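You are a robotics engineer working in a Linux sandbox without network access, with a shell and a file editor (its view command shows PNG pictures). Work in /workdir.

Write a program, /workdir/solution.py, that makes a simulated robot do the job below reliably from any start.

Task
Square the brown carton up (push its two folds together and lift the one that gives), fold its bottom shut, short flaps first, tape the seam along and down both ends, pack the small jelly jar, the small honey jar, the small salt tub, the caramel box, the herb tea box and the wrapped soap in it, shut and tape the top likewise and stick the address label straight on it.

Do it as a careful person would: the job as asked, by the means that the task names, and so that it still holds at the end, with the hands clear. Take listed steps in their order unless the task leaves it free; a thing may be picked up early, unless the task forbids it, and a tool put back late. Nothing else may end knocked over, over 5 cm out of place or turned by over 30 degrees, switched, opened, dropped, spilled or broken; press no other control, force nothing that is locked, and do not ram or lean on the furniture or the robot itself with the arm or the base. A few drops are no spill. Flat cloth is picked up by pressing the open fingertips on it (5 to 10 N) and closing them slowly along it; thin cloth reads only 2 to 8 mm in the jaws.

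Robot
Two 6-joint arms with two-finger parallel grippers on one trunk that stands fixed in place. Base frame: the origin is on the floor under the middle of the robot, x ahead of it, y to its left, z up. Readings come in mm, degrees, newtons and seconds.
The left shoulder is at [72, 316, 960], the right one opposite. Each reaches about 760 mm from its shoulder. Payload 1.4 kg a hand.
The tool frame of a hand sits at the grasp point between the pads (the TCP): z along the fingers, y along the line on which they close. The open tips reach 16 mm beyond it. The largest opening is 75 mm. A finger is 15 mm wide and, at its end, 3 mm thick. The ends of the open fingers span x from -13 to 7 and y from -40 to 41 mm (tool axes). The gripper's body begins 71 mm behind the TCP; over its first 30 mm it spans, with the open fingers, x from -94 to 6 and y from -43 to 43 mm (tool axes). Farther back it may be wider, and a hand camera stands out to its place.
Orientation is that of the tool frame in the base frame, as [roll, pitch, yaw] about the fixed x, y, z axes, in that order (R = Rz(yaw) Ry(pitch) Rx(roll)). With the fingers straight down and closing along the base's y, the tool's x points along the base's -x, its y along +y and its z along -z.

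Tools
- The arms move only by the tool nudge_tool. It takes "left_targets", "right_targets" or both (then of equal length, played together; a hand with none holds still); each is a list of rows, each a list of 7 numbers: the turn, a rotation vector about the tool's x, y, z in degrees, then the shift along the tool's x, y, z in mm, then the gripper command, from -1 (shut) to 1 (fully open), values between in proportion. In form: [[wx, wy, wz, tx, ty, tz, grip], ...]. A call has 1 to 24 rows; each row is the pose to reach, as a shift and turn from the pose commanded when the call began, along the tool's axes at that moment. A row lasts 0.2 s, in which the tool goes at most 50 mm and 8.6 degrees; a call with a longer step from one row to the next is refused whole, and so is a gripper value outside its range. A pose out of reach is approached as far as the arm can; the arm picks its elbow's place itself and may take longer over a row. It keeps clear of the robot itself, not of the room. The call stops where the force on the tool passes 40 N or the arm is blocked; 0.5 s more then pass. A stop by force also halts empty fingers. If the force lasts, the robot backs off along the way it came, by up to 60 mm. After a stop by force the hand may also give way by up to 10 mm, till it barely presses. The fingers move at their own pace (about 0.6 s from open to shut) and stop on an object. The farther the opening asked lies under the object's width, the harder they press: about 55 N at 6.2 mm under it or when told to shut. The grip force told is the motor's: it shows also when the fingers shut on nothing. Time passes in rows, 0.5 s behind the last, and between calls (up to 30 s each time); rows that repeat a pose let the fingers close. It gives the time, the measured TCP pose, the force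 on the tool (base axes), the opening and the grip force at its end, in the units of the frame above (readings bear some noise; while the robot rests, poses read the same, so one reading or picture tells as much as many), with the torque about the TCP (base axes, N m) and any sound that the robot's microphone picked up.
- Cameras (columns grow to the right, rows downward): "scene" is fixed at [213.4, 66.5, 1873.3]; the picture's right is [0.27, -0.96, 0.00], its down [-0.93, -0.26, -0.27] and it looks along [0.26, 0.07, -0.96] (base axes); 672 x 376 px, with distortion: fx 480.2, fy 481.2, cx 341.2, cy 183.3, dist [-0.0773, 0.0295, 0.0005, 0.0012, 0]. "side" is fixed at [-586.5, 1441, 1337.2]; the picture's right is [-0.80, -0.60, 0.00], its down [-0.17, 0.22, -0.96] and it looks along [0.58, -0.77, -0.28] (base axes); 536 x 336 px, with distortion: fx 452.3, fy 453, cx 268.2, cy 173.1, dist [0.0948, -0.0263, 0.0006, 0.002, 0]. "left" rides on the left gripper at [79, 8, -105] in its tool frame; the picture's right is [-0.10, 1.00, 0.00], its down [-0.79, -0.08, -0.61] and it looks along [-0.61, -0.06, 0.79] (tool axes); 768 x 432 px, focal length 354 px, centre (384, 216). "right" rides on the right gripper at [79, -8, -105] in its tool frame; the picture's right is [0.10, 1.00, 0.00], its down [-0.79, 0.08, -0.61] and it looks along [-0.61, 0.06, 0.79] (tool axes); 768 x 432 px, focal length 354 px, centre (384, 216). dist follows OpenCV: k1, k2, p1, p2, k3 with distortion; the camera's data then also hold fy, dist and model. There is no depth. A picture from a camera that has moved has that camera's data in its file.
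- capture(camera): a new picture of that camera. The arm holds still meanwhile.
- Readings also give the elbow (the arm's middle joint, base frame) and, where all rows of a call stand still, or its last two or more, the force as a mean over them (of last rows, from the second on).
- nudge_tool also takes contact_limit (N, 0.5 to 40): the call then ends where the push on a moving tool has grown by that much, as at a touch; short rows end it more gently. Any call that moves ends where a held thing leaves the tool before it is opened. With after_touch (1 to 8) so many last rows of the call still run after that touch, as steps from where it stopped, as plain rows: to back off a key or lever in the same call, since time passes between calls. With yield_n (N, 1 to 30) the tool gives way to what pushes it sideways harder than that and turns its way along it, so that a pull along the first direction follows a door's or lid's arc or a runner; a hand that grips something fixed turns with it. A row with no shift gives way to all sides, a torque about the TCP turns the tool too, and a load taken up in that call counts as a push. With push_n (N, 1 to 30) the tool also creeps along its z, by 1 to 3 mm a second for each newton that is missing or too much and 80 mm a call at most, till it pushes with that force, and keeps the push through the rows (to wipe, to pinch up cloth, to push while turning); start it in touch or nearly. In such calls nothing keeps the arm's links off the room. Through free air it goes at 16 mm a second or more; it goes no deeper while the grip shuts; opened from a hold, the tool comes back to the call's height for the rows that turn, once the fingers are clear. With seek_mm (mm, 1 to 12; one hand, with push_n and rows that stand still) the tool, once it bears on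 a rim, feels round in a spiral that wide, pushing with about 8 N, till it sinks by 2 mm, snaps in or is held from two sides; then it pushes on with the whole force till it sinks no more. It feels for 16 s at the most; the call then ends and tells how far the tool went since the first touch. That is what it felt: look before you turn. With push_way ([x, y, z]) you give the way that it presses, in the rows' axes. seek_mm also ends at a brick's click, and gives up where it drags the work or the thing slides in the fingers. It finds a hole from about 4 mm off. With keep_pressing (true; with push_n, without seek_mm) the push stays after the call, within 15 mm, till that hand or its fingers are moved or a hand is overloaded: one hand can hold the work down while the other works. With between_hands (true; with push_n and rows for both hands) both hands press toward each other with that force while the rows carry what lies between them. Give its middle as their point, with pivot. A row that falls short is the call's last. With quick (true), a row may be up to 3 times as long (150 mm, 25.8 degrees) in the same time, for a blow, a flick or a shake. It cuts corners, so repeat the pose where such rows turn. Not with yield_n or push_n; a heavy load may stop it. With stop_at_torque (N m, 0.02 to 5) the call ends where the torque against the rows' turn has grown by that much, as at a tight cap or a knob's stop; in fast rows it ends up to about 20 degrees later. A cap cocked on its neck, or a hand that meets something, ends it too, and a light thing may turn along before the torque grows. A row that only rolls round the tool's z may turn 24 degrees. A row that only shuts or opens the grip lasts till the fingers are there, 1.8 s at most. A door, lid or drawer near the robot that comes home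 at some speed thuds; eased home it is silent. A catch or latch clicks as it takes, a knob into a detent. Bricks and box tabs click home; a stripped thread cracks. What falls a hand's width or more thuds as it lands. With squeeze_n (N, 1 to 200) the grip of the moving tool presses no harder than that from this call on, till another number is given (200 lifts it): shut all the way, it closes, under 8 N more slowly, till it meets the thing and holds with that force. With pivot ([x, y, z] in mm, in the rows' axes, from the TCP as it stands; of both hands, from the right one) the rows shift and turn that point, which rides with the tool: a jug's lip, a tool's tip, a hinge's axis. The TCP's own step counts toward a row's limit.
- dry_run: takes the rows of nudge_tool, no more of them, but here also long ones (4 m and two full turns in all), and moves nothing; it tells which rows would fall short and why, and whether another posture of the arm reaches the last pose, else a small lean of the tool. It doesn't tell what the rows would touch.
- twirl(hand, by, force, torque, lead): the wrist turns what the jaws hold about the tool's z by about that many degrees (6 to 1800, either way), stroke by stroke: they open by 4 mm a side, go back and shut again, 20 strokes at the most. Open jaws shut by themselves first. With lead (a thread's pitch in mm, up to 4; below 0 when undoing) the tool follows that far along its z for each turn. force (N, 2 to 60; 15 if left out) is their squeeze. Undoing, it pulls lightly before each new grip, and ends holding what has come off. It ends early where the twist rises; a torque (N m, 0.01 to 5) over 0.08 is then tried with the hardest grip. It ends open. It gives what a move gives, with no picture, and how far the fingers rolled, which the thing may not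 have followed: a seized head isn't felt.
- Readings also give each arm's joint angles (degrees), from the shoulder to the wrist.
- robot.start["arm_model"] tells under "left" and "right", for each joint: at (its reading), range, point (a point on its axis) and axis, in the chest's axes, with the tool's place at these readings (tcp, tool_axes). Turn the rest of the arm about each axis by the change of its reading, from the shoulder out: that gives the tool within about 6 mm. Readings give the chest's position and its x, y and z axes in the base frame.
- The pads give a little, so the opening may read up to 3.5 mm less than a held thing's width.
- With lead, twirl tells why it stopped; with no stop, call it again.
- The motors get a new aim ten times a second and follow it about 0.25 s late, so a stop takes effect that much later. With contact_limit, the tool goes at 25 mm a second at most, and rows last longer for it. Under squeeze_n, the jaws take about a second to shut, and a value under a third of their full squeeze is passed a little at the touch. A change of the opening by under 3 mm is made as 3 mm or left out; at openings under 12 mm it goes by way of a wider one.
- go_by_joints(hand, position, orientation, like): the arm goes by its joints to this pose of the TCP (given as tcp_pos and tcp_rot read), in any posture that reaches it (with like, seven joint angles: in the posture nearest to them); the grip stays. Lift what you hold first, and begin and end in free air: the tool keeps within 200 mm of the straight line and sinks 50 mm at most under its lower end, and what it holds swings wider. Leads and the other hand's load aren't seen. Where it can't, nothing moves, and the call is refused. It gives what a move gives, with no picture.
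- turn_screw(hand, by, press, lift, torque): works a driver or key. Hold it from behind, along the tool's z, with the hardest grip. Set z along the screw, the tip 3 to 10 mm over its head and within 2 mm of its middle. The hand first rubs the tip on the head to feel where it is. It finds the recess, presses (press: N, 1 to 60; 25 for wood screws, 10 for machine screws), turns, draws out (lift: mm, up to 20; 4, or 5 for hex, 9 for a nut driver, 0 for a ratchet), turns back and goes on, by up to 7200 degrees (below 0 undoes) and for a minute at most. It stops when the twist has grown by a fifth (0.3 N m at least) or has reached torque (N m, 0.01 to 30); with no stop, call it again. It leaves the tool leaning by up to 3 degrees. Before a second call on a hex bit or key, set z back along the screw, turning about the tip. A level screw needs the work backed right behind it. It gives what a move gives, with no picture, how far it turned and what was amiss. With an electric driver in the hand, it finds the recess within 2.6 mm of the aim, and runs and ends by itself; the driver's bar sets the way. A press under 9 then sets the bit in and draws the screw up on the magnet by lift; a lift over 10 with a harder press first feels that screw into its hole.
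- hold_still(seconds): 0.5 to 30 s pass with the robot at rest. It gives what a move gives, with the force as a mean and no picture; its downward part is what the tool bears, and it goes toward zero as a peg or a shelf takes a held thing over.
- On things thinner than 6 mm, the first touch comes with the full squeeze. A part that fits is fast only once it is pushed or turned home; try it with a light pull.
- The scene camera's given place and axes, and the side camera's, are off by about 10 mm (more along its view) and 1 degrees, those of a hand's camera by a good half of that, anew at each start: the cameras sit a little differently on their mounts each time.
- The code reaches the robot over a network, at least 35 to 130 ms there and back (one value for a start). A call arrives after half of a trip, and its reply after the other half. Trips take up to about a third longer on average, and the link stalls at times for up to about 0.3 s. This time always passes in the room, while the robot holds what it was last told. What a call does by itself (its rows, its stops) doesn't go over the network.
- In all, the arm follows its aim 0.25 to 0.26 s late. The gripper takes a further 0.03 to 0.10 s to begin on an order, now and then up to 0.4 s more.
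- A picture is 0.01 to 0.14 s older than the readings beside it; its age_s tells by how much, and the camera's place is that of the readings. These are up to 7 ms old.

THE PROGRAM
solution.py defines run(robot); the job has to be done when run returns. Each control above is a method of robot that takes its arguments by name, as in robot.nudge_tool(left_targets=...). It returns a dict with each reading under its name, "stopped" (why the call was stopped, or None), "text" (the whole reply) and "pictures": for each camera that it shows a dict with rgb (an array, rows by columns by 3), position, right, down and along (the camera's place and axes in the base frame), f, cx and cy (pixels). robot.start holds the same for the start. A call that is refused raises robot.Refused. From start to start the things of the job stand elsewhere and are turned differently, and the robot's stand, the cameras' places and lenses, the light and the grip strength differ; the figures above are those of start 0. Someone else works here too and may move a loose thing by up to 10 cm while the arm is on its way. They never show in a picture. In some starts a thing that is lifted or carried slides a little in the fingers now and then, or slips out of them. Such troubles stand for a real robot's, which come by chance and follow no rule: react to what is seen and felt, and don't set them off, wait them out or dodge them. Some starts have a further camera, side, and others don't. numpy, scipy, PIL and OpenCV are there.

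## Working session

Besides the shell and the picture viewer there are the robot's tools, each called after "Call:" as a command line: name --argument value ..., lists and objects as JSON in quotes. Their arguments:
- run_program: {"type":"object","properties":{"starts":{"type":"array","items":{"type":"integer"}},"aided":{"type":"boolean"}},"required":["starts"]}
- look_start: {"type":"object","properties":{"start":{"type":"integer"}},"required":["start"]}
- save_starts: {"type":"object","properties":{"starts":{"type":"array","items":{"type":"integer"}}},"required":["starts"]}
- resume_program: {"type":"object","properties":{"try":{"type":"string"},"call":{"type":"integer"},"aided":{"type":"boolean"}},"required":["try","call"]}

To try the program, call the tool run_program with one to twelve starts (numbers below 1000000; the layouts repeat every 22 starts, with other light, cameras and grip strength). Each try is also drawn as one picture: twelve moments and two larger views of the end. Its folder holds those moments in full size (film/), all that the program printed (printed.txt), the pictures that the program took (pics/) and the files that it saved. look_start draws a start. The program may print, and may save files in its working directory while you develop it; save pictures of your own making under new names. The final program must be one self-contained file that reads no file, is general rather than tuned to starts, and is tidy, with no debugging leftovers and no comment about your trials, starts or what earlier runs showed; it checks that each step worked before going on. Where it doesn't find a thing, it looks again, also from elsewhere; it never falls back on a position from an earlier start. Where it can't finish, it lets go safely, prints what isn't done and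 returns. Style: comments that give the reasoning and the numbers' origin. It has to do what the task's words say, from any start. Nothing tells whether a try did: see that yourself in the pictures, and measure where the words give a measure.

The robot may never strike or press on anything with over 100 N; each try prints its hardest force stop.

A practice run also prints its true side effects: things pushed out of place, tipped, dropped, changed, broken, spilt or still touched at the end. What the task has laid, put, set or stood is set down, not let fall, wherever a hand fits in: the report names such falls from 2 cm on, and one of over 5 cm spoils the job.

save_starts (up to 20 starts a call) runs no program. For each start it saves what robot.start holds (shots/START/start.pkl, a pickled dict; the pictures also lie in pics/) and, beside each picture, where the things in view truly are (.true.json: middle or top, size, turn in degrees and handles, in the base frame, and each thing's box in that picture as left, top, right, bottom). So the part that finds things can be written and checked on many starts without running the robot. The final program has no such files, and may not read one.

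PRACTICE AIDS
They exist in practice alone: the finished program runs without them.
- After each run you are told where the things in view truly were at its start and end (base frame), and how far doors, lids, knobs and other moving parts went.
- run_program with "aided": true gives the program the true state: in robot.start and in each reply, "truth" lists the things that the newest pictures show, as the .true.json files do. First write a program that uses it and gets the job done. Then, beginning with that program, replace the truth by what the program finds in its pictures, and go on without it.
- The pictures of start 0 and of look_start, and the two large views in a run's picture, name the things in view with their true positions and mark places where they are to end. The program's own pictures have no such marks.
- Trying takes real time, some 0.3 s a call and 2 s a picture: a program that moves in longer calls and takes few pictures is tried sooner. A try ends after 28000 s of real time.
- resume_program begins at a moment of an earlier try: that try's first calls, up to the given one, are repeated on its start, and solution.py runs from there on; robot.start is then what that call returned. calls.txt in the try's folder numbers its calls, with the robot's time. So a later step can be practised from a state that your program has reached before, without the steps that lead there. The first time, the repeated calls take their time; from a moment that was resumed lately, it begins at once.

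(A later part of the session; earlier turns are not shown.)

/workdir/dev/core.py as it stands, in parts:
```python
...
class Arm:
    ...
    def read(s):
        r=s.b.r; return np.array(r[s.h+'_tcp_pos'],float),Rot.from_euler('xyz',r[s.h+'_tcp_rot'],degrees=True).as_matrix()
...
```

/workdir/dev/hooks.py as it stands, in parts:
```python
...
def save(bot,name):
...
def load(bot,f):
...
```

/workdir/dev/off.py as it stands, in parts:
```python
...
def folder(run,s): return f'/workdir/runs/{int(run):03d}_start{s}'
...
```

```bash
cd /workdir; export OMP_NUM_THREADS=1; cat src/i_tape.py
```

```text
# =====================================================================================
# Taping. The gun's axes: u from the handle to the roller, v toward the blade, w up as it lies.
# =====================================================================================
# The hand takes the handle from above with its camera toward the roller, leaning 20 degrees to clear the roll.
GUN_GRIP, GUN_GRIP_AT = frame(V(sind(20), 0, -cosd(20)), -Y), V(45, 0, -6)
ROLLER = V(235, -33, 0)
ROLLER_IN_HAND = (ROLLER - GUN_GRIP_AT) @ GUN_GRIP


def gun_axes(a, angle):
    """The gun upright, to be drawn along -a, with its handle `angle` over the level."""
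    u, v = a * cosd(angle) - Z * sind(angle), a * sind(angle) + Z * cosd(angle)
    return np.c_[u, v, np.cross(u, v)]


def gun_hand(carton, along, over, angle):
    """The hand's pose with the roller's middle so far along the seam and so high over the top."""
    a = toward(carton.x[2])
    R = gun_axes(a, angle) @ GUN_GRIP
    return carton.top + a * along + Z * over - R @ ROLLER_IN_HAND, R


def gun_grip(x, grip=(GUN_GRIP_AT, GUN_GRIP)):
    """The hand's pose on the gun as it lies at x."""
    return local(x, grip[0] + Z * Gun.AXIS), rot(Z, x[2]) @ grip[1]


def seize_gun(bot, grip):
    R, gun = bot.right, bot.gun
    for margin in (45, 60, 75, 0):
        p, A = gun_grip(gun.x, grip)
        bot.go(R, p + Z * 90, R.reaching(A, p + Z * 90), 1)
        if follow(bot, gun, None, R) > 20:
            continue
        p, A = gun_grip(gun.x, grip)
        if R.reach(p, A)[1] < -3:
            return False
        bot.play({R: R.plan([(p + Z * 35, A), (p + Z * 12,), (p,)], step=20)})
        if R.pose()[0][2] < p[2] + 8:
            bot.play({R: R.plan([(None, None, -1)], rows=6)}, squeeze_n=200)
            if 18 < R.gap < 28:
                balls = V(*[(u, 0, 0, 15) for u in (-50, -25, 0, 25, 50)], *[(*V(133, 25, 0) + c, 28) for c in ring(30, 0, 6)],
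                          (235, -33, -16, 14), (235, -33, 16, 14), (195, -15, 0, 26), (90, -20, -24, 18), (140, -28, -24, 14))
                R.held = np.c_[(balls[:, :3] - grip[0]) @ grip[1], balls[:, 3]]
                R.load = 4.3, (V(105, 10, 0) - grip[0]) @ grip[1]
                bot.move(R, p + Z * 45, step=15)
                if R.gap > 18:
                    bot.things.remove(gun)
                    bot.gun_home = gun.x.copy() if bot.gun_home is None else bot.gun_home
                    return True
                R.load = R.held = None
        bot.play({R: R.plan([(None, None, 1), (p + Z * 45,)])})
        clear_for(bot, R, [(p, A)], margin)  # the hand may have stood on goods that are nearer than they seemed
    raise Failed('the tape gun could not be picked up')


def lay_gun(bot, x, grip):
    R, (p, A) = bot.right, gun_grip(x, grip)
    if norm(R.aim[0] - p) > 150:
        bot.go(R, p + Z * 100, R.reaching(A, p + Z * 100))
    if R.gap > 15:
        bot.play({R: R.plan([(p + Z * 40, A), (p + Z * 15,), (p + Z * 2,)], step=20)})
    R.load = R.held = None
    bot.gun.x = x
    bot.things.append(bot.gun)
    if R.gap < 15:  # it has slipped out
        return look_for(bot, bot.gun, [], [R])
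    bot.move(R, p, rows=2)
    bot.move(R, grip=1)
    bot.play({R: R.plan([(p + Z * 40,), (p + Z * 90, R.reaching(A, p + Z * 90))], step=25)})


def rate_gun(bot, xs, grip):
    """The merit of these places of the gun for a grip: the hand's room and reach."""
    ps, As = (V(*part) for part in zip(*[gun_grip(x, grip) for x in xs]))
    return bot.rate(bot.right, ps[:, None] + V(0 * Z, 45 * Z), As[:, None], 75, bot.obstacles(bot.gun), room=10)


def shift_gun(bot, goal):
    """Moves the gun with the camera toward the handle's end. That grip is of no use for taping, but reaches farther."""
    grips = [(V(u, 0, -6), frame(V(sind(lean), 0, -cosd(lean)), Y)) for u in (42, 20, 0) for lean in (20, 30, 40)]
    for _ in range(3):
        grip = max(grips, key=lambda g: rate_gun(bot, (bot.gun.x, goal), g).min() + 0.1 * g[0][0])
        clear_for(bot, bot.right, [gun_grip(x, grip) for x in (bot.gun.x, goal)])
        if seize_gun(bot, grip):
            return lay_gun(bot, goal, grip)
    raise Failed('the tape gun is out of reach')


def gun_rim(x):
    return local(x, np.r_[grid((-55, 0, 55), (-12, 12), [30]), ring(55, 30) + V(133, 22, 0), grid([245], (-45, 0), [30])])


def make_gun_handy(bot):
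    """Moves the gun if it crowds the carton's places, or if the wrist's roll doesn't allow the taping grip on it."""
    gun, zone = bot.gun, [block(local(x, 0 * X), (125, 95, 99), rot(Z, x[2])) for x in bot.places.values()]
    if distance(gun_rim(gun.x), zone).min() > 10 and min(bot.right.reach(p + Z * rise, A)[1] for p, A in [gun_grip(gun.x)]
                                                         for rise in (0, 45)) > 2:
        return
    xs = gun.x + grid(np.arange(-140, 61, 10), np.arange(-165, 61, 15), np.arange(-15, 46, 5))
    rims = V(*map(gun_rim, xs))
    room = np.minimum(distance(rims, bot.obstacles(gun)).min(1), distance(rims, zone).min(1) - 15)
    merit = np.minimum(rate_gun(bot, xs, (GUN_GRIP_AT, GUN_GRIP)), 17) * 3 + 2 * np.minimum(room, 15) \
        - 0.05 * norm((xs - gun.x) * V(1, 1, 3))
    shift_gun(bot, xs[merit.argmax()])


def return_gun(bot):
    """Sees that the gun lies where it was first taken from, well within 5 cm and 30 degrees. The parcel makes way."""
    if bot.gun_home is None:
        return
    gun, carton, home, ends = bot.gun, bot.carton, Gun(bot.gun_home), V((0, 0, 0), (120, 0, 0))
    for _ in range(7):
        watch(bot, bot.right)
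        follow(bot, gun, None, bot.right)
        if norm(local(gun.x, ends) - local(home.x, ends)).max() < 25:
            return
        if min(distance(corners(part), home.blocks()).min() for part in carton.blocks()) > 12 \
                and distance(gun_rim(home.x), carton.blocks()).min() > 12:
            shift_gun(bot, home.x)
        elif carton.state == 'upright' and carton.taped:
            xs = carton.x[:3] + grid(np.arange(-105, 31, 15), np.arange(0, 181, 15), [0])
            room = rate_room(xs, rim(114, 79, 30), home.blocks() + bot.obstacles(carton, gun)[1:], 45)
            shift_parcel(bot, xs[(room - 0.1 * norm(xs - carton.x[:3]) - np.maximum(0, bot.edge + 140 - xs[:, 0])).argmax()])
    raise Failed('the tape gun could not be put back')


def take_gun(bot):
    for _ in range(3):
        make_gun_handy(bot)
        clear_for(bot, bot.right, [gun_grip(bot.gun.x)])
        if seize_gun(bot, (GUN_GRIP_AT, GUN_GRIP)):
            return lift(bot, bot.right, height=60)
    raise Failed('the tape gun is out of reach')


def put_gun(bot):
    lay_gun(bot, bot.gun.x, (GUN_GRIP_AT, GUN_GRIP))


def beside_gun(bot, spots, Rs, gap, force, strokes):
    """Of all these places for the left fingertips and tool axes, the pair that leaves the gun most room.

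    strokes: the gun's poses with their pushes. The controller minds the arms as commanded, that is, bent by their pushes.
    """
    L, R = bot.arms
    a = toward(bot.carton.x[2])
    qs = [R.reach(*gun_hand(bot.carton, *pose))[0] for pose, _ in strokes]
    bent = [arm_balls(1, q + R.deflection(q, (a * push[0] + Z * push[1], ROLLER_IN_HAND)), 24) for q, (_, push) in zip(qs, strokes)]
    spots, Rs = np.repeat(spots, len(Rs), 0), np.tile(Rs, (len(spots), 1, 1))
    merit = bot.rate(L, (spots - Rs @ TIP)[:, None] + V(0 * Z, 40 * Z), Rs[:, None], gap, bot.obstacles(bot.carton),
                     other=[np.concatenate(part) for part in zip(*map(R.balls, qs))])
    merit += -20 * Rs[:, 2, 2] - 6 * np.arange(len(spots)) / len(spots)

    def apart(i):
        q = L.reach(spots[i] - Rs[i] @ TIP, Rs[i])[0]
        middles, radii = arm_balls(-1, q + L.deflection(q, (-force * Z, TIP)), gap)
        return min((norm(middles[:, None] - m) - radii[:, None] - r).min() for m, r in bent)

    best = max(merit.argsort()[-60:], key=lambda i: merit[i] + min(apart(i), 45))
    LOG('beside', merit[best], apart(best), spots[best], Rs[best][:, 2])  #D
    return spots[best], Rs[best]


def hold_shut(bot):
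    """The left fingertips press one long flap each down, near the near end, and come together as the flaps sink."""
    L, carton = bot.left, bot.carton
    az = carton.x[2]
    Rs = V(*[frame(toward(az + skew) * sind(lean) - Z * cosd(lean), toward(az + skew + 90))
             for skew in (0, -15, 15, -30) for lean in (20, 30, 40, 50)])
    spot, A = beside_gun(bot, carton.top - toward(az) * V([60], [75]), Rs, 50, 20,
                         (((END - 16, 12, 80), (0, -11)), ((45, 12, 85), (0, -11))))
    bot.go(L, spot + Z * 70, A, 1, point=TIP)
    bot.play({L: L.plan([(spot + Z * height, None, opening(gap), -Z * force) for height, gap, force in
                         ((40, 75, 2), (28, 72, 7), (18, 65, 10), (10, 55, 13), (3, 48, 16), (0, 44, 20))], TIP, rows=2)})
    carton.expect(left=90, right=90, far=90, near=90)
    if L.at(TIP)[2] > spot[2] + 10:
        raise Failed('the long flaps do not lie flat')


def roller(bot):
    """Where the roller's middle is: along the seam, to its left, and over the top."""
    return (bot.right.at(ROLLER_IN_HAND) - bot.carton.top) @ rot(Z, bot.carton.x[2])


def swing(bot, *poses):
    """Takes the roller through free air by way of these poses: along the seam, over the top, the handle's angle."""
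    L, R = bot.arms
    if R.gap < 15:
        R.load = R.held = None
        raise Failed('the tape gun slipped out')
    plans = {R: R.plan([(p + A @ ROLLER_IN_HAND, A, None, 0 * X) for pose in poses for p, A in [gun_hand(bot.carton, *pose)]],
                       ROLLER_IN_HAND, step=15)}
    bot.play({**plans, L: L.plan([(None, None, None, Z * L.pushing[2])], TIP, rows=2)})
    if R.adrift:
        bot.anchor(R)


def guide(bot, pose, push):
    """Takes the roller to a pose with a push (along the seam, up). Tells how far it is off."""
    L, R, a = bot.left, bot.right, toward(bot.carton.x[2])
    p, A = gun_hand(bot.carton, *pose)

    def answer(force):  # the left hand takes most of the level push, which would tip the carton
        return L.plan([(None, None, None, Z * L.pushing[2] - 0.7 * force * LEVEL)], TIP, rows=2)

    bot.creep(R, [(p + A @ ROLLER_IN_HAND, A, None, a * push[0] + Z * push[1])], ROLLER_IN_HAND,
              answer if L.pushing[2] < -5 else None, most=np.hypot(norm(push), 4.5), rows=2, rolling=True, slack=4)
    if R.adrift:  # a stop also ends the left hand's hold
        swing(bot, pose - 25 * push / (norm(push) + 1e-6))
        raise Failed('the tape gun was blocked')
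    return norm(roller(bot) - V(pose[0], 0, pose[1]))


def roll(bot, path, push, cut=0):
    """Lands the roller on a face, presses it along a path of poses and lifts it off. Tells how much deeper the face lay.

    On so soft an arm one newton throws the roller 15 mm, so it touches before it pushes, and rounds no edge while it does.
    With `cut`, the handle is tilted on by so much at the end, which sets the blade on the tape.
    """
    path, inward, full, bot.heard = V(*path), np.r_[unit(V(*push)), 0], norm(V(*push)), ''
    poses = [pose for old, new in zip(path, path[1:]) for pose in
             np.linspace(old, new, 2 + int(norm((new - old) * V(1, 1, 2)) / 21))[1:]]
    poses += [path[-1] + Z * cut * share for share in (0.5, 1) if cut]

    def depth():
        return (roller(bot)[::2] - path[0, :2]) @ inward[:2]

    for strength, skip in ((1, 0), (1.15, 7), (1.3, 14)):  # a roller that lands on an edge doesn't roll
        first = path[0] + (path[1] - path[0]) * skip / norm((path[1] - path[0])[:2])
        guide(bot, first - inward * 14, 0 * X)
        for deeper, force in ((6, 0.3), (6, 0.3), (5, 0.5), (0, 0.2 * full), (0, 0.55 * full)):
            guide(bot, first + inward * (depth() + deeper), inward * force)
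        for pose in [first] + poses:
            for _ in range(3):  # where it lags, the push along its way grows; where it sinks, it has left the face
                face = np.clip(depth(), -25, 20)
                error = guide(bot, pose + inward * face, inward * full * strength)
                if error < 11 or depth() > 22:
                    break
            if error > 22 or depth() > 22:
                break
        rolled = (error <= 22 and depth() <= 22 or pose is poses[-1]) and 'rip' in bot.heard
        if rolled and not cut:  # the face is felt best under a light touch, which bends nothing
            guide(bot, pose + inward * face, inward * 0.5)
            face = np.clip(depth(), -14, 14)
        swing(bot, pose + inward * face, pose + inward * (min(face, 0) - 10))
        if rolled:
            return face
        swing(bot, pose - inward * 25, path[0] - inward * 25)
    raise Failed('the tape did not take')


def brace(bot):
    """The left hand presses on the top, clear of the gun, so that the carton stands the push on its near wall."""
    L, carton = bot.left, bot.carton
    _, a, n, _ = carton.placed(carton.x)
    Rs = V(*[leaning(tilt, carton.x[2] + az, carton.x[2] + camera) for tilt in (20, 30, 40) for az in (-80, -60, -40, -20, 0)
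             for camera in range(90, 271, 30)])
    spot, A = beside_gun(bot, carton.top + grid((0, 10), (20, 0, 40), [0]) @ V(n, a, Z), Rs, 0, 18,
                         (((-END, -16, 38), (0, 0)), ((-END, -16, 38), (10, 0)), ((-END, DOWN, 60), (0, 0))))
    bot.go(L, spot + Z * 35, A, -1, point=TIP)
    bot.play({L: L.plan([(spot, None, None, -2 * Z), (None, None, None, -18 * Z)], TIP, rows=3)})


END = LONG / 2 + CARD + 12  # the roller's middle when it bears on an end wall
DOWN = -58  # the tape is to go 50 mm down each end


def tape(bot):
    """Draws one strip up the far wall, along the seam and down the near wall, and cuts it there.

    Tape comes off the roll, with a rip, only where the roller presses: with 11 N on the springy flaps, 8 N on a wall.
    It is drawn round an edge if the roller skips no more than about 45 mm there.
    """
    L, R, carton = bot.left, bot.right, bot.carton
    hold_shut(bot)
    bot.go(R, *gun_hand(carton, END + 20, 25, 65))
    swing(bot, (END + 18, -30, 80), (END + 18, DOWN, 96))
    carton.x[:2] -= toward(carton.x[2])[:2] * roll(bot, ((END, DOWN, 96), (END, -10, 90)), (-8, 0))
    gt(bot)  #D
    swing(bot, (END + 8, 20, 86), (END - 12, 28, 84))
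    sunk = Y * roll(bot, ((92, 12, 82), (56, 12, 82)), (0, -11))
    lift(bot, L, height=50)
    rest(bot, L)
    sunk += Y * roll(bot, V((58, 12, 78), (0, 12, 65), (-50, 12, 52), (-99, 12, 45)) - sunk, (0, -11))
    gt(bot)  #D
    swing(bot, *V((-END + 4, 23, 42), (-END - 14, 14, 40), (-END - 14, -13, 38)) - sunk)
    brace(bot)
    roll(bot, V((-END, -13, 38), (-END, DOWN, 38)) - sunk, (9, 0), cut=22)
    gt(bot)  #D
    swing(bot, (-END - 32, DOWN + 10, 52))


def warmth(warm, green, bright):
    return np.clip(warm, 0, 1)


def peek(bot):
    """A picture of the far wall, which faces away from all cameras but one that the right hand holds out."""
    R, carton = bot.right, bot.carton
    _, a, n, _ = carton.placed(carton.x)
    Rs = V(*[tool(ahead, aside, spin) for ahead in (10, 25, 40) for aside in (0, 20, 40) for spin in (60, 80, 100)])
    ps = carton.top + grid((130, 170, 210), (-190, -150, -110), (40, 90)) @ V(a, n, Z)
    ps, Rs = np.repeat(ps, len(Rs), 0), np.tile(Rs, (len(ps), 1, 1))
    sight = unit(carton.top + a * LONG / 2 - Z * 30 - ps - Rs @ V(79, -8, -105))
    # The fingers hide the lower half of the picture, so the wall is to lie near this ray, which is in its upper half.
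    aim = np.degrees(np.arccos((sight * (Rs @ unit(V(-0.42, 0, 0.91)))).sum(1)))
    best = (bot.rate(R, ps[:, None], Rs[:, None], 75, bot.obstacles(), 25, False) - 60 * sight @ a - np.maximum(aim - 10, 0)).argmax()
    bot.go(R, ps[best], Rs[best], 1)
    return bot.look(R)


def bare(bot):
    """The number of places on the seam and on the end walls that show no tape.

    Tape is at least 0.1 warmer than the card beside it, in any light. Half of that will do, in any one view.
    """
    carton, views = bot.carton, [peek(bot)]
    watch(bot, *bot.arms)
    follow(bot, carton, None, *bot.arms)
    views += [bot.look(camera) for camera in (None, *bot.arms)]
    turn, count = rot(Z, carton.x[2]), 0
    places = [(X * along, Z) for along in range(-90, 91, 20)]
    places += [(X * end * (LONG / 2 + CARD) - Z * 32, X * end) for end in (1, -1)]
    log = []  #D
    for place, normal in places:
        points, contrasts = carton.top + (place + grid([0], np.arange(-60, 61, 4), [0])) @ turn.T, []
        for view in views:
            values, seen = view.sample(view.map(warmth), points)
            if (seen[:19].all() or seen[12:].all()) and unit(view.eye - points[15]) @ turn @ normal > 0.15:
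                contrasts.append((np.median(values[12:19]) - np.percentile(values[seen], 20)) / FULL)
        count += max(contrasts, default=1) < 0.05
        log.append(int(100 * max(contrasts, default=-1)))  #D
    LOG('   tape', *log)  #D
    return count


def seal(bot, place):
    """Tapes the folded flaps, with another strip if the first has left gaps."""
    L, R = bot.arms
    for _ in range(3):
        if not bot.carton.taped:
            check_fold(bot)
        shove(bot, place)
        take_gun(bot)
        follow(bot, bot.carton, None, L)
        with suppress(Failed):  # what has come of it is judged by the pictures
            tape(bot)
        lift(bot, L, height=50)
        rest(bot, L)
        put_gun(bot)
        x, state = bot.carton.x, bot.carton.state
        recognise(bot, Carton(np.r_[x[:3], [90] * 5], state, taped=True), Carton(np.r_[x[:4], 88, 88, 51, 51], state))
        if not bare(bot):
            bot.carton.x[3:], bot.carton.taped = 90, True
            return
    raise Failed('the tape does not cover the seam and its ends')
```

```bash
cd /workdir; export OMP_NUM_THREADS=1; cat > /tmp/a.py <<'E'
exec(open('/workdir/dev/off.py').read())
for s,name in ((98,'gun'),(90,'caramel')):
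    Ls=pickle.load(open(folder(115,s)+'/pics.pkl','rb'))
    print(s,len(Ls))
    for i,L in list(enumerate(Ls))[-26:]:
        tt=[t for t in L['r'].get('truth',[]) if name in t['name']]
        print(i,L['cam'],round(L['r']['clock']),[{k:v for k,v in t.items() if k in('middle','top','turn','size','tilt')} for t in tt])
E
python3 /tmp/a.py; ls runs/115_start98 runs/115_start98/pics | tail -30
```

```text
98 89
63 right 323 []
64 scene 336 []
65 left 336 []
66 right 336 []
67 scene 342 [{'size': [307.0, 125.0, 58.0], 'tilt': 0}]
68 right 342 [{'size': [307.0, 125.0, 58.0], 'tilt': 0}]
69 scene 349 [{'size': [307.0, 125.0, 58.0], 'tilt': 1}]
70 left 349 [{'size': [307.0, 125.0, 58.0], 'tilt': 1}]
71 scene 390 []
72 right 390 []
73 scene 394 []
74 left 394 []
75 right 394 []
76 right 398 []
77 scene 401 []
78 left 401 []
79 right 401 []
80 scene 401 []
81 left 401 []
82 right 401 []
83 scene 401 []
84 left 401 []
85 right 401 []
86 scene 418 []
87 left 418 []
88 right 418 []
90 122
96 right 529 [{'size': [52.0, 40.0, 60.0], 'tilt': 0}]
97 left 529 [{'size': [52.0, 40.0, 60.0], 'tilt': 0}]
98 scene 548 [{'size': [52.0, 40.0, 60.0], 'tilt': 0}]
99 left 548 [{'size': [52.0, 40.0, 60.0], 'tilt': 0}]
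100 right 548 [{'size': [52.0, 40.0, 60.0], 'tilt': 0}]
101 left 552 [{'size': [52.0, 40.0, 60.0], 'tilt': 0}]
102 scene 563 [{'size': [52.0, 40.0, 60.0], 'tilt': 0}]
103 left 563 [{'size': [52.0, 40.0, 60.0], 'tilt': 0}]
104 right 563 [{'size': [52.0, 40.0, 60.0], 'tilt': 0}]
105 scene 578 [{'size': [52.0, 40.0, 60.0], 'tilt': 0}]
106 left 591 [{'size': [52.0, 40.0, 60.0], 'tilt': 0}]
107 scene 609 [{'size': [52.0, 40.0, 60.0], 'tilt': 0}]
108 left 609 [{'size': [52.0, 40.0, 60.0], 'tilt': 0}]
109 right 609 [{'size': [52.0, 40.0, 60.0], 'tilt': 0}]
110 scene 624 [{'size': [52.0, 40.0, 60.0], 'tilt': 0}]
111 left 628 [{'size': [52.0, 40.0, 60.0], 'tilt': 0}]
112 scene 637 [{'size': [52.0, 40.0, 60.0], 'tilt': 0}]
113 left 637 [{'size': [52.0, 40.0, 60.0], 'tilt': 0}]
114 right 637 [{'size': [52.0, 40.0, 60.0], 'tilt': 0}]
115 scene 652 [{'size': [52.0, 40.0, 60.0], 'tilt': 0}]
116 right 661 [{'size': [52.0, 40.0, 60.0], 'tilt': 0}]
117 scene 674 [{'size': [52.0, 40.0, 60.0], 'tilt': 0}]
118 right 674 [{'size': [52.0, 40.0, 60.0], 'tilt': 0}]
119 left 674 [{'size': [52.0, 40.0, 60.0], 'tilt': 0}]
120 scene 677 [{'size': [52.0, 40.0, 60.0], 'tilt': 0}]
121 right 677 [{'size': [52.0, 40.0, 60.0], 'tilt': 0}]
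295_left.json
295_left.png
296_right.json
296_right.png
298_right.json
298_right.png
300_scene.json
300_scene.png
301_left.json
301_left.png
302_right.json
302_right.png
303_scene.json
303_scene.png
304_left.json
304_left.png
305_right.json
305_right.png
306_scene.json
306_scene.png
307_left.json
307_left.png
308_right.json
308_right.png
318_scene.json
318_scene.png
319_left.json
319_left.png
320_right.json
320_right.png
```

```bash
cd /workdir; export OMP_NUM_THREADS=1; python3 - <<'E'
from PIL import Image
import glob
fs=['runs/115_start98/pics/'+n for n in ('295_left.png','296_right.png','318_scene.png','320_right.png')]
print(sorted(glob.glob('runs/115_start98/film/*')))
import os
print(os.listdir('runs/115_start98'))
im=Image.new('RGB',(1536,864))
for i,f in enumerate(fs):
    a=Image.open(f).convert('RGB').resize((768,432)); im.paste(a,((i%2)*768,(i//2)*432))
im.save('v/a.png')
E
```

```text
['runs/115_start98/film/00_0s.png', 'runs/115_start98/film/01_64s.png', 'runs/115_start98/film/02_91s.png', 'runs/115_start98/film/03_121s.png', 'runs/115_start98/film/04_158s.png', 'runs/115_start98/film/05_218s.png', 'runs/115_start98/film/06_265s.png', 'runs/115_start98/film/07_297s.png', 'runs/115_start98/film/08_350s.png', 'runs/115_start98/film/09_390s.png', 'runs/115_start98/film/10_402s.png', 'runs/115_start98/film/11_418s.png']
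['log.txt', 'ck_survey.key', 'film', 'ck_fold.pkl', 'calls.txt', 'ck_seal.pkl', 'ck_seal.key', 'solution.py', 'ck_long.pkl', 'ck_stand.pkl', 'ck_open.key', 'pics.pkl', 'ck_stand.key', 'printed.txt', 'ck_fold.key', 'pics', 'ck_survey.pkl', 'ck_long.key', 'film.png', 'ck_open.pkl']
```

View /workdir/v/a.png

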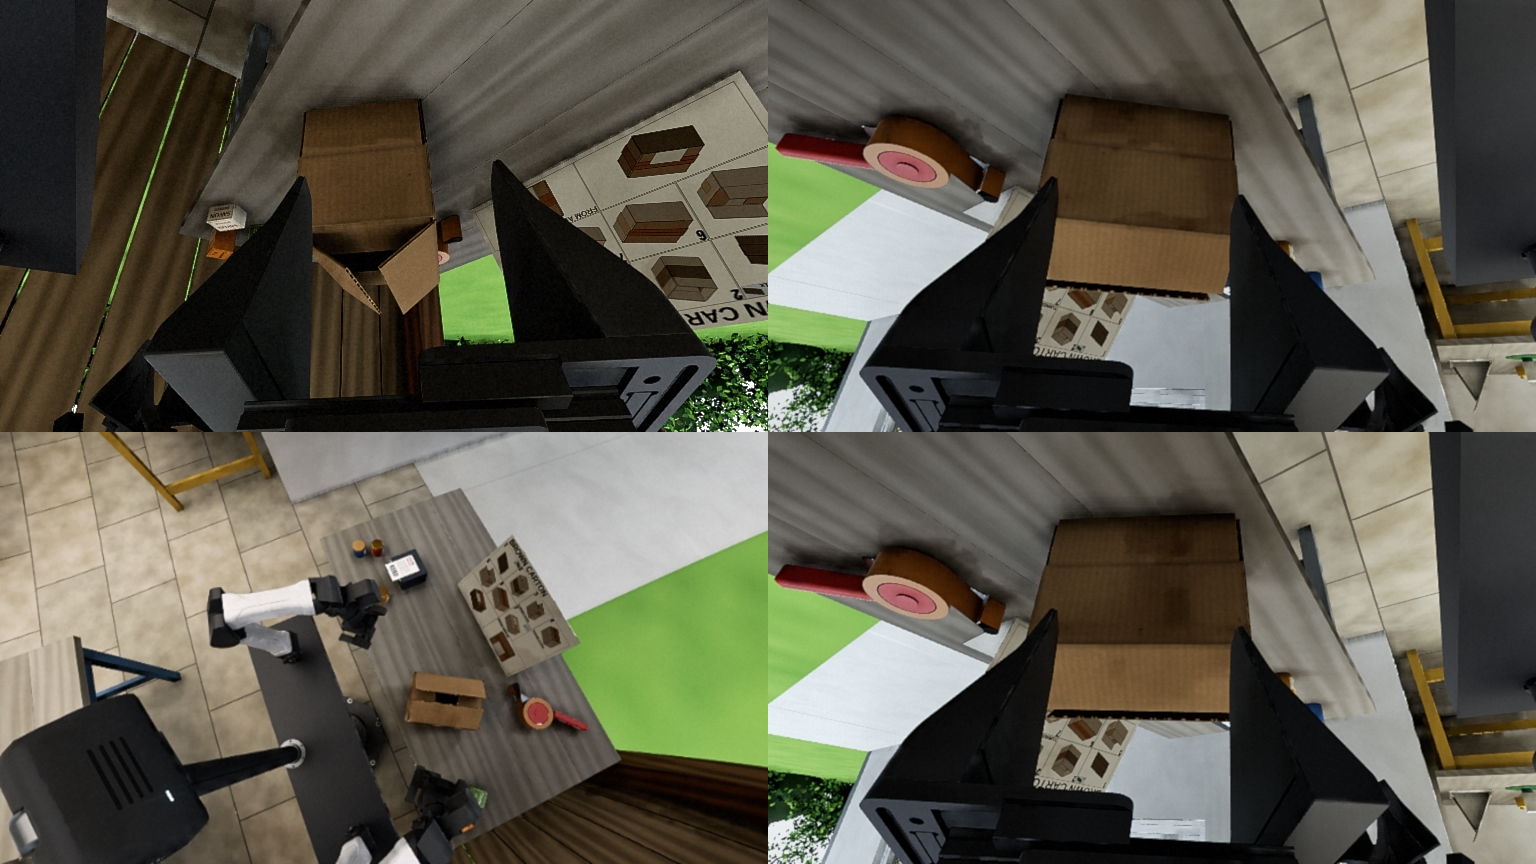

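```bash
cd /workdir; cat runs/115_start98/printed.txt | tail -5 | cut -c1-600; for d in runs/1[01]*_start* runs/09*_start*; do if grep -q 'left the tool' $d/log.txt 2>/dev/null; then echo "== $d"; grep -A1 'left the tool' $d/log.txt | grep '^#' | sed -E 's/ +/ /g' | cut -c1-110; grep -c FAILED $d/log.txt; fi; done 2>/dev/null | tail -120
```

```text
FAILED seal Failed('the right hand cannot reach [ 850. -265.  833.]')
== runs/102_start0
#360 t497 go<tape | r [ 623 -205 1204] e[0 0 0] f[-0. 0. 0.] g0
1
== runs/102_start11
#588 t798 twist_left<fold_short | l [474 53 828] e[0 0 0] f[0. 0. 0.] g4
1
== runs/102_start4
#44 t74 take<set_aside | r [ 316 -233 836] e[0 0 0] f[ 0. -0. 0.] g10
1
== runs/107_start23
#536 t749 twist_left<fold_short | l [477 49 831] e[0 0 0] f[0. 0. 0.] g7
#537 t751 lift<twist_left | r [541 -81 833] e[0 0 0] f[0. 0. 0.] g0
0
== runs/107_start26
#418 t547 seize_gun<take_gun | r [ 536 -452 792] e[0 0 0] f[ 0. 0. -0.] g0
1
== runs/107_start35
#550 t751 twist_left<fold_short | l [470 49 826] e[0 0 0] f[0. 0. 0.] g8
0
== runs/107_start36
#228 t340 twist_left<fold_short | l [453 56 903] e[0 0 0] f[0. 0. 0.] g6
1
== runs/107_start42
#536 t746 twist_left<fold_short | l [470 53 829] e[0 0 0] f[0. 0. 0.] g7
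0
== runs/108_start26
#178 t245 twist_left<fold_short | l [427 62 902] e[0 0 0] f[0. 0. 0.] g13
#530 t718 twist_left<fold_short | l [456 50 828] e[0 0 0] f[0. 0. 0.] g8
0
== runs/108_start36
#228 t340 twist_left<fold_short | l [454 51 905] e[0 0 0] f[0. 0. 0.] g7
1
== runs/108_start49
#55 t93 go<put | r [ 427 -560 826] e[0 0 0] f[ 0. -0. -0.] g32
#226 t293 twist_left<fold_short | l [428 8 899] e[0 0 0] f[0. 0. 0.] g11
#395 t487 seize_gun<take_gun | r [ 571 -418 792] e[0 0 0] f[ 0. 0. -0.] g0
0
== runs/108_start50
#494 t679 take<stow | r [ 391 -440 808] e[0 0 0] f[ 0. -0. 0.] g28
0
== runs/112_start45
#186 t272 twist<twist_left | l [452 54 910] e[0 0 0] f[0. 0. 0.] g26
0
== runs/114_start80
#81 t136 take<set_aside | r [ 379 -259 818] e[0 0 0] f[ 0. -0. -0.] g31
0
== runs/114_start87
#81 t134 take<set_aside | r [ 433 -336 814] e[0 0 0] f[0. 0. 0.] g36
0
== runs/115_start106
#263 t354 lift<take_gun | r [ 515 -496 800] e[0 0 0] f[-0. 0. 0.] g0
0
== runs/115_start89
#63 t101 take<set_aside | r [379 -50 835] e[0 0 0] f[ 0. -0. -0.] g44
0
== runs/115_start90
#487 t667 take<stow | r [ 424 -564 836] e[0 0 0] f[ 0. 0. -0.] g45
1
== runs/115_start98
#255 t366 go<tape | r [ 631 -201 1219] e[0 0 0] f[ 0. 0. -0.] g0
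1
== runs/094_start4
#38 t66 take<set_aside | r [ 316 -232 836] e[0 0 0] f[-0. 0. -0.] g10
#45 t76 take<set_aside | r [ 321 -232 838] e[0 0 0] f[ 0. 0. -0.] g21
1
== runs/096_start5
#54 t95 take<set_aside | r [ 321 -277 837] e[0 0 0] f[ 0. -0. 0.] g35
1
```

```bash
cd /workdir; cat src/b_arm.py
```

```text
# =====================================================================================
# Driving the arms. The joints are springs around their command, so a push is made by
# commanding the deflection that it needs, and is felt as the deflection that is left.
# =====================================================================================
STIFFNESS = V(80, 80, 80, 10, 10, 10)  # N m per radian
STICTION = V(.25, .6, .55, .42, .42, .42)  # degrees that a joint stops short of its command
PLAY = V(.1, .07, .03, .05, .06, .06)  # degrees that a link trails its motor

# An arm's error against its readings: joint offsets, flex (degrees per N m), the shift and
# the tilt of its foot, the shift and the turn of its camera. Usual values and their spread:
OFFSET, FLEX, FOOT, TILT, CAM_SHIFT, CAM_TURN = (slice(0, 6), slice(6, 12), slice(12, 15), slice(15, 17),
                                                 slice(17, 20), slice(20, 23))
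USUAL_ERROR = np.r_[0, -.5, .5, 0, 0, 0, [.08] * 3, [.65] * 3, 0, 0, 1, 0, -.8, [0] * 6]
ERROR_SPREAD = np.r_[.8, 1, 1, 2.3, 2, 2, [.04] * 3, [.3] * 3, 3, 3, 2, .3, .3, [5] * 3, [.5] * 3]


def opening(mm):
    """The gripper command for this gap."""
    return mm / 37.5 - 1


class Arm:
    def __init__(self, bot, name):
        self.bot, self.name, self.side = bot, name, -1 if name == 'left' else 1
        self.usual, self.spread = USUAL_ERROR.copy(), ERROR_SPREAD.copy()
        self.error = self.usual.copy()
        # The readings are true to some mm with the hand upright over the middle of its work.
        self.home_q = inverse(self.side, V(450, -200 * self.side, 780), tool())[0]
        self.home_torque = own_weight(self.side, self.home_q)
        self.load = None  # the weight in hand (N) and its middle in tool axes
        self.held = None  # balls that cover the thing in hand
        self.grip, self.push, self.lag = 1.0, None, np.zeros(6)
        self.recalibrate()
        self.resync()

    @property
    def gap(self):
        return self.bot.reading[self.name + '_finger_gap']

    @property
    def pushing(self):
        return 0 * X if self.push is None else self.push[0]

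    @property
    def behind(self):
        return norm(self.pose()[0] - self.aim[0])

    def joints(self):
        """The motors' angles, from the pose reading, which has the finer steps."""
        r = self.bot.reading
        R = Rotation.from_euler('xyz', r[self.name + '_tcp_rot'], degrees=True).as_matrix()
        return inverse(self.side, V(*r[self.name + '_tcp_pos']), R)[0]

    def foot(self, error):
        """The tilt and the shift that take the ideal arm to the real one."""
        T = rv(np.r_[error[TILT], 0])
        bent = self.home_q + error[OFFSET] + error[FLEX] * self.home_torque
        return T, forward(self.side, self.home_q)[0] + error[FOOT] - T @ forward(self.side, bent)[0]

    def recalibrate(self):
        self.tilt, self.shift = self.foot(self.error)
        self.bias = self.error[OFFSET] + self.error[FLEX] * self.home_torque

    def resync(self):
        """After a stop, the controller's command is where the arm stands, give or take the friction."""
        q = self.joints()
        self.push, self.trim, self.lag, self.adrift = None, 0 * X, np.zeros(6), True
        self.command, self.goal, self.aim = q + self.deflection(q, None), q, self.pose()

    def burden(self, q, push):
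        """Joint torques from the load in hand and from the push (force, point) being made."""
        torque = np.zeros(6)
        if self.load:
            torque -= lever(self.side, q, self.load[1]) @ Z * self.load[0]
        if push is not None:
            torque -= lever(self.side, q, push[1]) @ push[0]
        return torque

    def deflection(self, q, push):
        return -np.degrees(self.burden(q, push) / STIFFNESS)

    def torque(self, q, push=None):
        return own_weight(self.side, q) + self.burden(q, push)

    def real(self, q, push=None):
        """The true pose at these motor angles."""
        p, R, _ = forward(self.side, q + self.error[OFFSET] + self.error[FLEX] * self.torque(q, push))
        return self.tilt @ p + self.shift, self.tilt @ R

    def pose(self):
        return self.real(self.joints() - PLAY * self.lag / STICTION, self.push)

    def at(self, point):
        p, R = self.pose()
        return p + R @ point

    def reach(self, p, R):
        """Motor angles for true poses, without the change of flex, and their margin to the limits."""
        q, margin = inverse(self.side, (p - self.shift) @ self.tilt, self.tilt.T @ R)
        q = q - self.bias
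        return q, np.minimum(margin, np.minimum(q - Q_LO, Q_HI - q).min(-1))

    def motors(self, p, R, push=None):
        q = self.reach(p, R)[0]
        return q - self.error[FLEX] * (self.torque(q, push) - self.home_torque)

    def reaching(self, R, *places, point=0 * X):
        """These tool axes, leant outward as little as gives the joints 6 degrees to spare at all the places."""
        axis = np.cross(places[0] - base(self.side), Z)
        return max((rot(axis, lean) @ R for lean in range(0, 50, 3)),
                   key=lambda A: min(6, *(self.reach(p - A @ point, A)[1] for p in places)))

    def within_reach(self, to, R, point):
        """These tool axes, or leaning ones if the place is out of their reach."""
        if self.reach(to - R @ point, R)[1] < -6:
            R = self.reaching(R, to, point=point)
        if self.reach(to - R @ point, R)[1] < -8:
            raise Failed(f'the {self.name} hand cannot reach {to.round()}')
        return R

    def balls(self, q=None, gap=None):
        q = self.goal if q is None else q
        middles, radii = arm_balls(self.side, q + self.bias, (self.grip + 1) * 37.5 if gap is None else gap, self.held)
        return middles @ self.tilt.T + self.shift, radii

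    def detours(self, q):
        """q itself, and postures near it with the hand drawn up, back or out."""
        p, R, _ = forward(self.side, q)
        out = unit((p - base(self.side)) * LEVEL)
        aside = np.cross(out, Z) * self.side
        found = [q]
        for d in (Z * 50, Z * 100, Z * 170, -R[:, 2] * 50, -R[:, 2] * 100, Z * 90 - out * 70, Z * 150 - out * 120,
                  Z * 110 + aside * 110):
            x = q
            for _ in range(4):  # damped least squares, in which a degree counts as 1.2 mm
                axes, origins, p1, R1 = joint_axes(self.side, x)
                M = np.c_[np.radians(np.cross(axes, p1 - origins)), axes * 1.2]
                x = x + np.linalg.solve(M @ M.T + 0.5 * np.eye(6), M @ np.r_[p + d - p1, rotvec(R @ R1.T) * 1.2])
                x = np.clip(x, np.maximum(Q_LO + 6, V(-180, -180, 40, -180, -180, -180)), Q_HI - 6)
            found.append(x)
        return np.array(found)

    def felt(self, point=TIP):
        """The force that the hand exerts at this point of the tool."""
        q = self.joints()
        torque = np.radians(self.command - q - self.deflection(q, None)) * STIFFNESS
        trust = 1 / (np.radians(STICTION) * STIFFNESS)
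        return np.linalg.lstsq(lever(self.side, q, point) * trust[:, None], torque * trust, rcond=None)[0]

    def steer(self, way, point=TIP, most=15, rows=1, rolling=False, slack=0):
        """Rows to a waypoint as a stiff arm would go: the push is put right by what it has lacked so far.

        When rolling, that is done only across the waypoint's own push. Friction leaves errors of some mm,
        which are not worth a hard push where the arm is stiff: hence the slack, in mm per N.
        """
        to, R, grip, force = way
        force = self.pushing - self.trim if force is None else force
        across = np.eye(3) - rolling * np.outer(force, force) / (force @ force + 1e-6)
        M = lever(self.side, self.joints(), point)
        give = 1000 * M.T @ (M / STIFFNESS[:, None]) + slack * np.eye(3)
        error = across @ (self.aim[0] + self.aim[1] @ point - self.at(point))
        push = force + across @ (self.trim + np.linalg.solve(give, error))
        push = push * min(1, most / (norm(push) + 1e-6))
        return [(*row[:4], push - force) for row in self.plan([(to, R, grip, push)], point, rows=rows)]

    def plan(self, ways, point=0 * X, step=44, turn=7.8, rows=None, by_joints=False):
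        """Rows along waypoints (where `point` of the tool goes, tool axes, grip, push there).

        What a waypoint leaves out, or gives as None, stays as it was.
        """
        (p0, R0), grip, push, out = self.aim, self.grip, self.push, []
        for way in ways:
            to, R, new_grip, force = (*way, None, None, None)[:4]
            start = p0 + R0 @ point
            to = start if to is None else to
            R = self.within_reach(to, R0 if R is None else R, point)
            p, spin = to - R @ point, rotvec(R0.T @ R)
            grip = grip if new_grip is None else new_grip
            before = 0 * X if push is None else push[0]
            push = push if force is None else (force, point if point.any() else TIP)
            qa, qb = self.motors(p0, R0), self.motors(p, R)
            count = rows or max(1, int(np.ceil(max(norm(to - start) / step, norm(p - p0) / step, norm(spin) / turn,
                                                   abs(qb - qa).max() / turn * by_joints))))
            for t in np.arange(1, count + 1) / count:
                now = None if push is None else (before + (push[0] - before) * t, push[1])
                Rt = R0 @ rv(spin * t)
                q = qa + (qb - qa) * t if by_joints else self.motors(start + (to - start) * t - Rt @ point, Rt, now)
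                out.append((q, grip, now, (p, R), 0 * X))
            p0, R0 = p, R
        return out


class Bot:
    def __init__(self, robot):
        self.robot, self.reading = robot, robot.start
        self.left, self.right = self.arms = Arm(self, 'left'), Arm(self, 'right')
        self.scene_error, self.greys = np.zeros(6), {}
        self.heard = ''
        # The plate that carries both shoulders; the controller refuses to come near it.
        self.room = [block((42, 0, 872), (130, 430, 30))]
        self.things, self.gun_home = [], None

    def other(self, arm):
        return self.right if arm is self.left else self.left

    def call(self, name, **arguments):
        reply = getattr(self.robot, name)(**arguments)
        if 'left_tcp_pos' in reply:
            self.reading = reply
        self.heard += ' '.join(line for line in reply['text'].split('\n') if 'heard' in line)
        return reply

    def look(self, arm=None):
        """A new picture from this hand, or from the scene camera."""
        name = arm.name if arm else 'scene'
        return View(self.call('capture', camera=name)['pictures'][name], self, arm)

    def play(self, plans, **options):
        """Plays the arms' rows together. Tells whether they ran to their end."""
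        count = max(map(len, plans.values()))
        commands = {}
        for arm, plan in plans.items():
            commands[arm] = []
            for q, grip, push, aim, trim in plan + plan[-1:] * (count - len(plan)):
                arm.lag = np.clip(arm.lag + q - arm.goal, -STICTION, STICTION)
                command = np.clip(q + arm.deflection(q, push) + arm.lag * (1 + PLAY / STICTION), Q_LO + 1.5, Q_HI - 1.5)
                command[2] = max(command[2], FORE_BEND + 16)
                commands[arm].append((command, grip))
                arm.goal, arm.grip, arm.push, arm.aim, arm.trim = q, grip, push, aim, trim
        rows, last = {arm: [] for arm in plans}, {arm: arm.command for arm in plans}
        for i in range(count):
            parts = 1  # a row may go 50 mm and 8.6 degrees
            for arm in plans:
                p, R, _ = forward(arm.side, np.array([last[arm], commands[arm][i][0]]))
                parts = max(parts, int(np.ceil(max(norm(p[1] - p[0]) / 46, norm(rotvec(R[0].T @ R[1])) / 8))))
            for arm in plans:
                q, grip = commands[arm][i]
                rows[arm] += [(last[arm] + (q - last[arm]) * j / parts, grip) for j in range(1, parts + 1)]
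                last[arm] = q
        return all(self.send({arm: part[i:i + 24] for arm, part in rows.items()}, options)
                   for i in range(0, len(rows[arm]), 24))

    def send(self, rows, options):
        """One call of rows (joint command, grip). Where it ends early, the arms take up from where they are."""
        targets, paths = {}, {}
        for arm, part in rows.items():
            paths[arm] = np.array([arm.command] + [q for q, _ in part])
            p, R, _ = forward(arm.side, paths[arm])
            targets[arm.name + '_targets'] = np.c_[rotvec(R[0].T @ R[1:]), (p[1:] - p[0]) @ R[0], [g for _, g in part]].tolist()
            arm.command = paths[arm][-1]
        reply = self.call('nudge_tool', **targets, **options)
        short = {arm: re.search(r'row (\d+).*?short by ([\d.]+) mm', str(text)) for arm in rows
                 for key, text in reply.items() if key.startswith(arm.name) and 'out of reach' in key}
        if not reply['stopped'] and not short:
            return True
        last = [int(match[1]) for match in short.values() if match and not reply['stopped']]
        for arm in self.arms if reply['stopped'] else paths:  # a stop also ends the resting arm's push
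            arm.resync()
            if last:  # the row that fell short was the last one, and its command stays
                before, after = paths[arm][min(last) - 1:min(last) + 1]
                step = norm(forward(arm.side, after)[0] - forward(arm.side, before)[0])
                arm.command = after + (before - after) * min(1, float(short[arm][2]) / (step + 0.1) if short.get(arm) else 0)
        return False

    def anchor(self, arm):
        """Rows are relative, and a stop leaves their origin in doubt. A move by joints is absolute and settles it."""
        p, R, _ = forward(arm.side, arm.command)
        try:
            self.call('go_by_joints', hand=arm.name, position=p.tolist(), like=list(self.reading[arm.name + '_joint angles']),
                      orientation=Rotation.from_matrix(R).as_euler('xyz', degrees=True).tolist())
            arm.adrift = False
        except self.robot.Refused:
            pass

    def move(self, arm, to=None, R=None, grip=None, force=None, **how):
        return self.play({arm: arm.plan([(to, R, grip, force)], **how)})

    def move_both(self, left, right, **how):
        """Both hands go to their waypoints in step."""
        ways = dict(zip(self.arms, (left, right)))
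        how.setdefault('rows', max(len(arm.plan([way], **how)) for arm, way in ways.items()))
        return self.play({arm: arm.plan([way], **how) for arm, way in ways.items()})

    def creep(self, arm, ways, point=TIP, answer=None, jam=np.inf, **how):
        """Steers through waypoints, one call each, unless it lags by `jam` mm. answer(push) gives the other arm's rows."""
        for way in ways:
            rows = arm.steer(way, point, **how)
            self.play({arm: rows, self.other(arm): answer(rows[-1][2][0])} if answer else {arm: rows})
            if arm.behind > jam:
                return False
        return True

    def obstacles(self, *spared):
        return self.room + [b for t in self.things if t not in spared and t.x is not None for b in t.blocks()]

    def clearance(self, arm, q, gap, blocks, touching=False, other=None):
        """How near the arm comes to anything at q[..., 6]. The finger ends may be meant to touch."""
        middles, radii = arm.balls(q, gap)
        d = middles[..., 2] - TABLE
        for box in blocks:
            d = np.minimum(d, block_distance(middles, box))
        if touching:
            d[..., FINGER_ENDS] = 99
        for middle, radius in zip(*(other or self.other(arm).balls())):
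            d = np.minimum(d, norm(middles - middle) - radius - 10)
        return (d - radii).min(-1)

    def rate(self, arm, tcps, Rs, gap, blocks, room=20, touching=True, other=None, weight=1):
        """Merit of hand poses [choice, step]: their clearance up to `room` mm and their margin up to 15 degrees."""
        q, margin = arm.reach(tcps, np.broadcast_to(Rs, tcps.shape + (3,)))
        merit = np.minimum(margin.min(-1), 15) - 100 * (margin.min(-1) < 2)
        within = merit > -50
        merit[within] += weight * np.minimum(self.clearance(arm, q[within], gap, blocks, touching, other).min(-1), room)
        return merit

    def route(self, arm, to, R, grip=None, point=0 * X, spared=()):
        """Rows to a pose, by way of the two detours that keep best clear of everything (30 mm if they can)."""
        grip = arm.grip if grip is None else grip
        gap, blocks = (max(grip, arm.grip) + 1) * 37.5, self.obstacles(*spared)
        R = arm.within_reach(to, R, point)
        goal = arm.reach(to - R @ point, R)[0]

        def cost(qa, qb, count):
            q = qa[..., None, :] + (qb - qa)[..., None, :] * np.linspace(0, 1, count)[:, None]
            p, Rs, _ = forward(arm.side, q)
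            turn = np.arccos(np.clip(((Rs[..., 1:, :, :] * Rs[..., :-1, :, :]).sum((-1, -2)) - 1) / 2, -1, 1))
            rows = np.maximum(norm(np.diff(p, axis=-2)) / 44, np.degrees(turn) / 7.8).sum(-1)
            near = np.maximum(0, 30 - self.clearance(arm, q, gap, blocks))
            return rows * (1 + (near ** 2 / 60 + 3 * np.maximum(0, near - 24)).mean(-1)) + 0.3 * (rows > 0.01)

        outs, ins = arm.detours(arm.reach(*arm.aim)[0]), arm.detours(goal)
        total = cost(outs[0], outs, 5)[:, None] + cost(outs[:, None], ins[None], 12) + cost(ins, goal, 5)
        i, j = np.unravel_index(total.argmin(), total.shape)
        ways = [arm.real(q) for q in [outs[i]] * bool(i) + [ins[j]] * bool(j)] + [(to - R @ point, R)]
        return arm.plan([(*way, grip, 0 * X) for way in ways], by_joints=True)

    def go(self, arm, to, R, grip=None, **how):
        """Goes to a pose in free air."""
        for _ in range(3):
            rows = self.route(arm, to, R, grip, **how)
            if self.play({arm: rows}) or norm(arm.aim[0] - rows[-1][3][0]) < 12:
                if arm.adrift or (abs(arm.joints() - arm.goal) > 3 * STICTION).any():
                    self.anchor(arm)
                return
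        raise Failed(f'the {arm.name} arm was stopped on its way')
```

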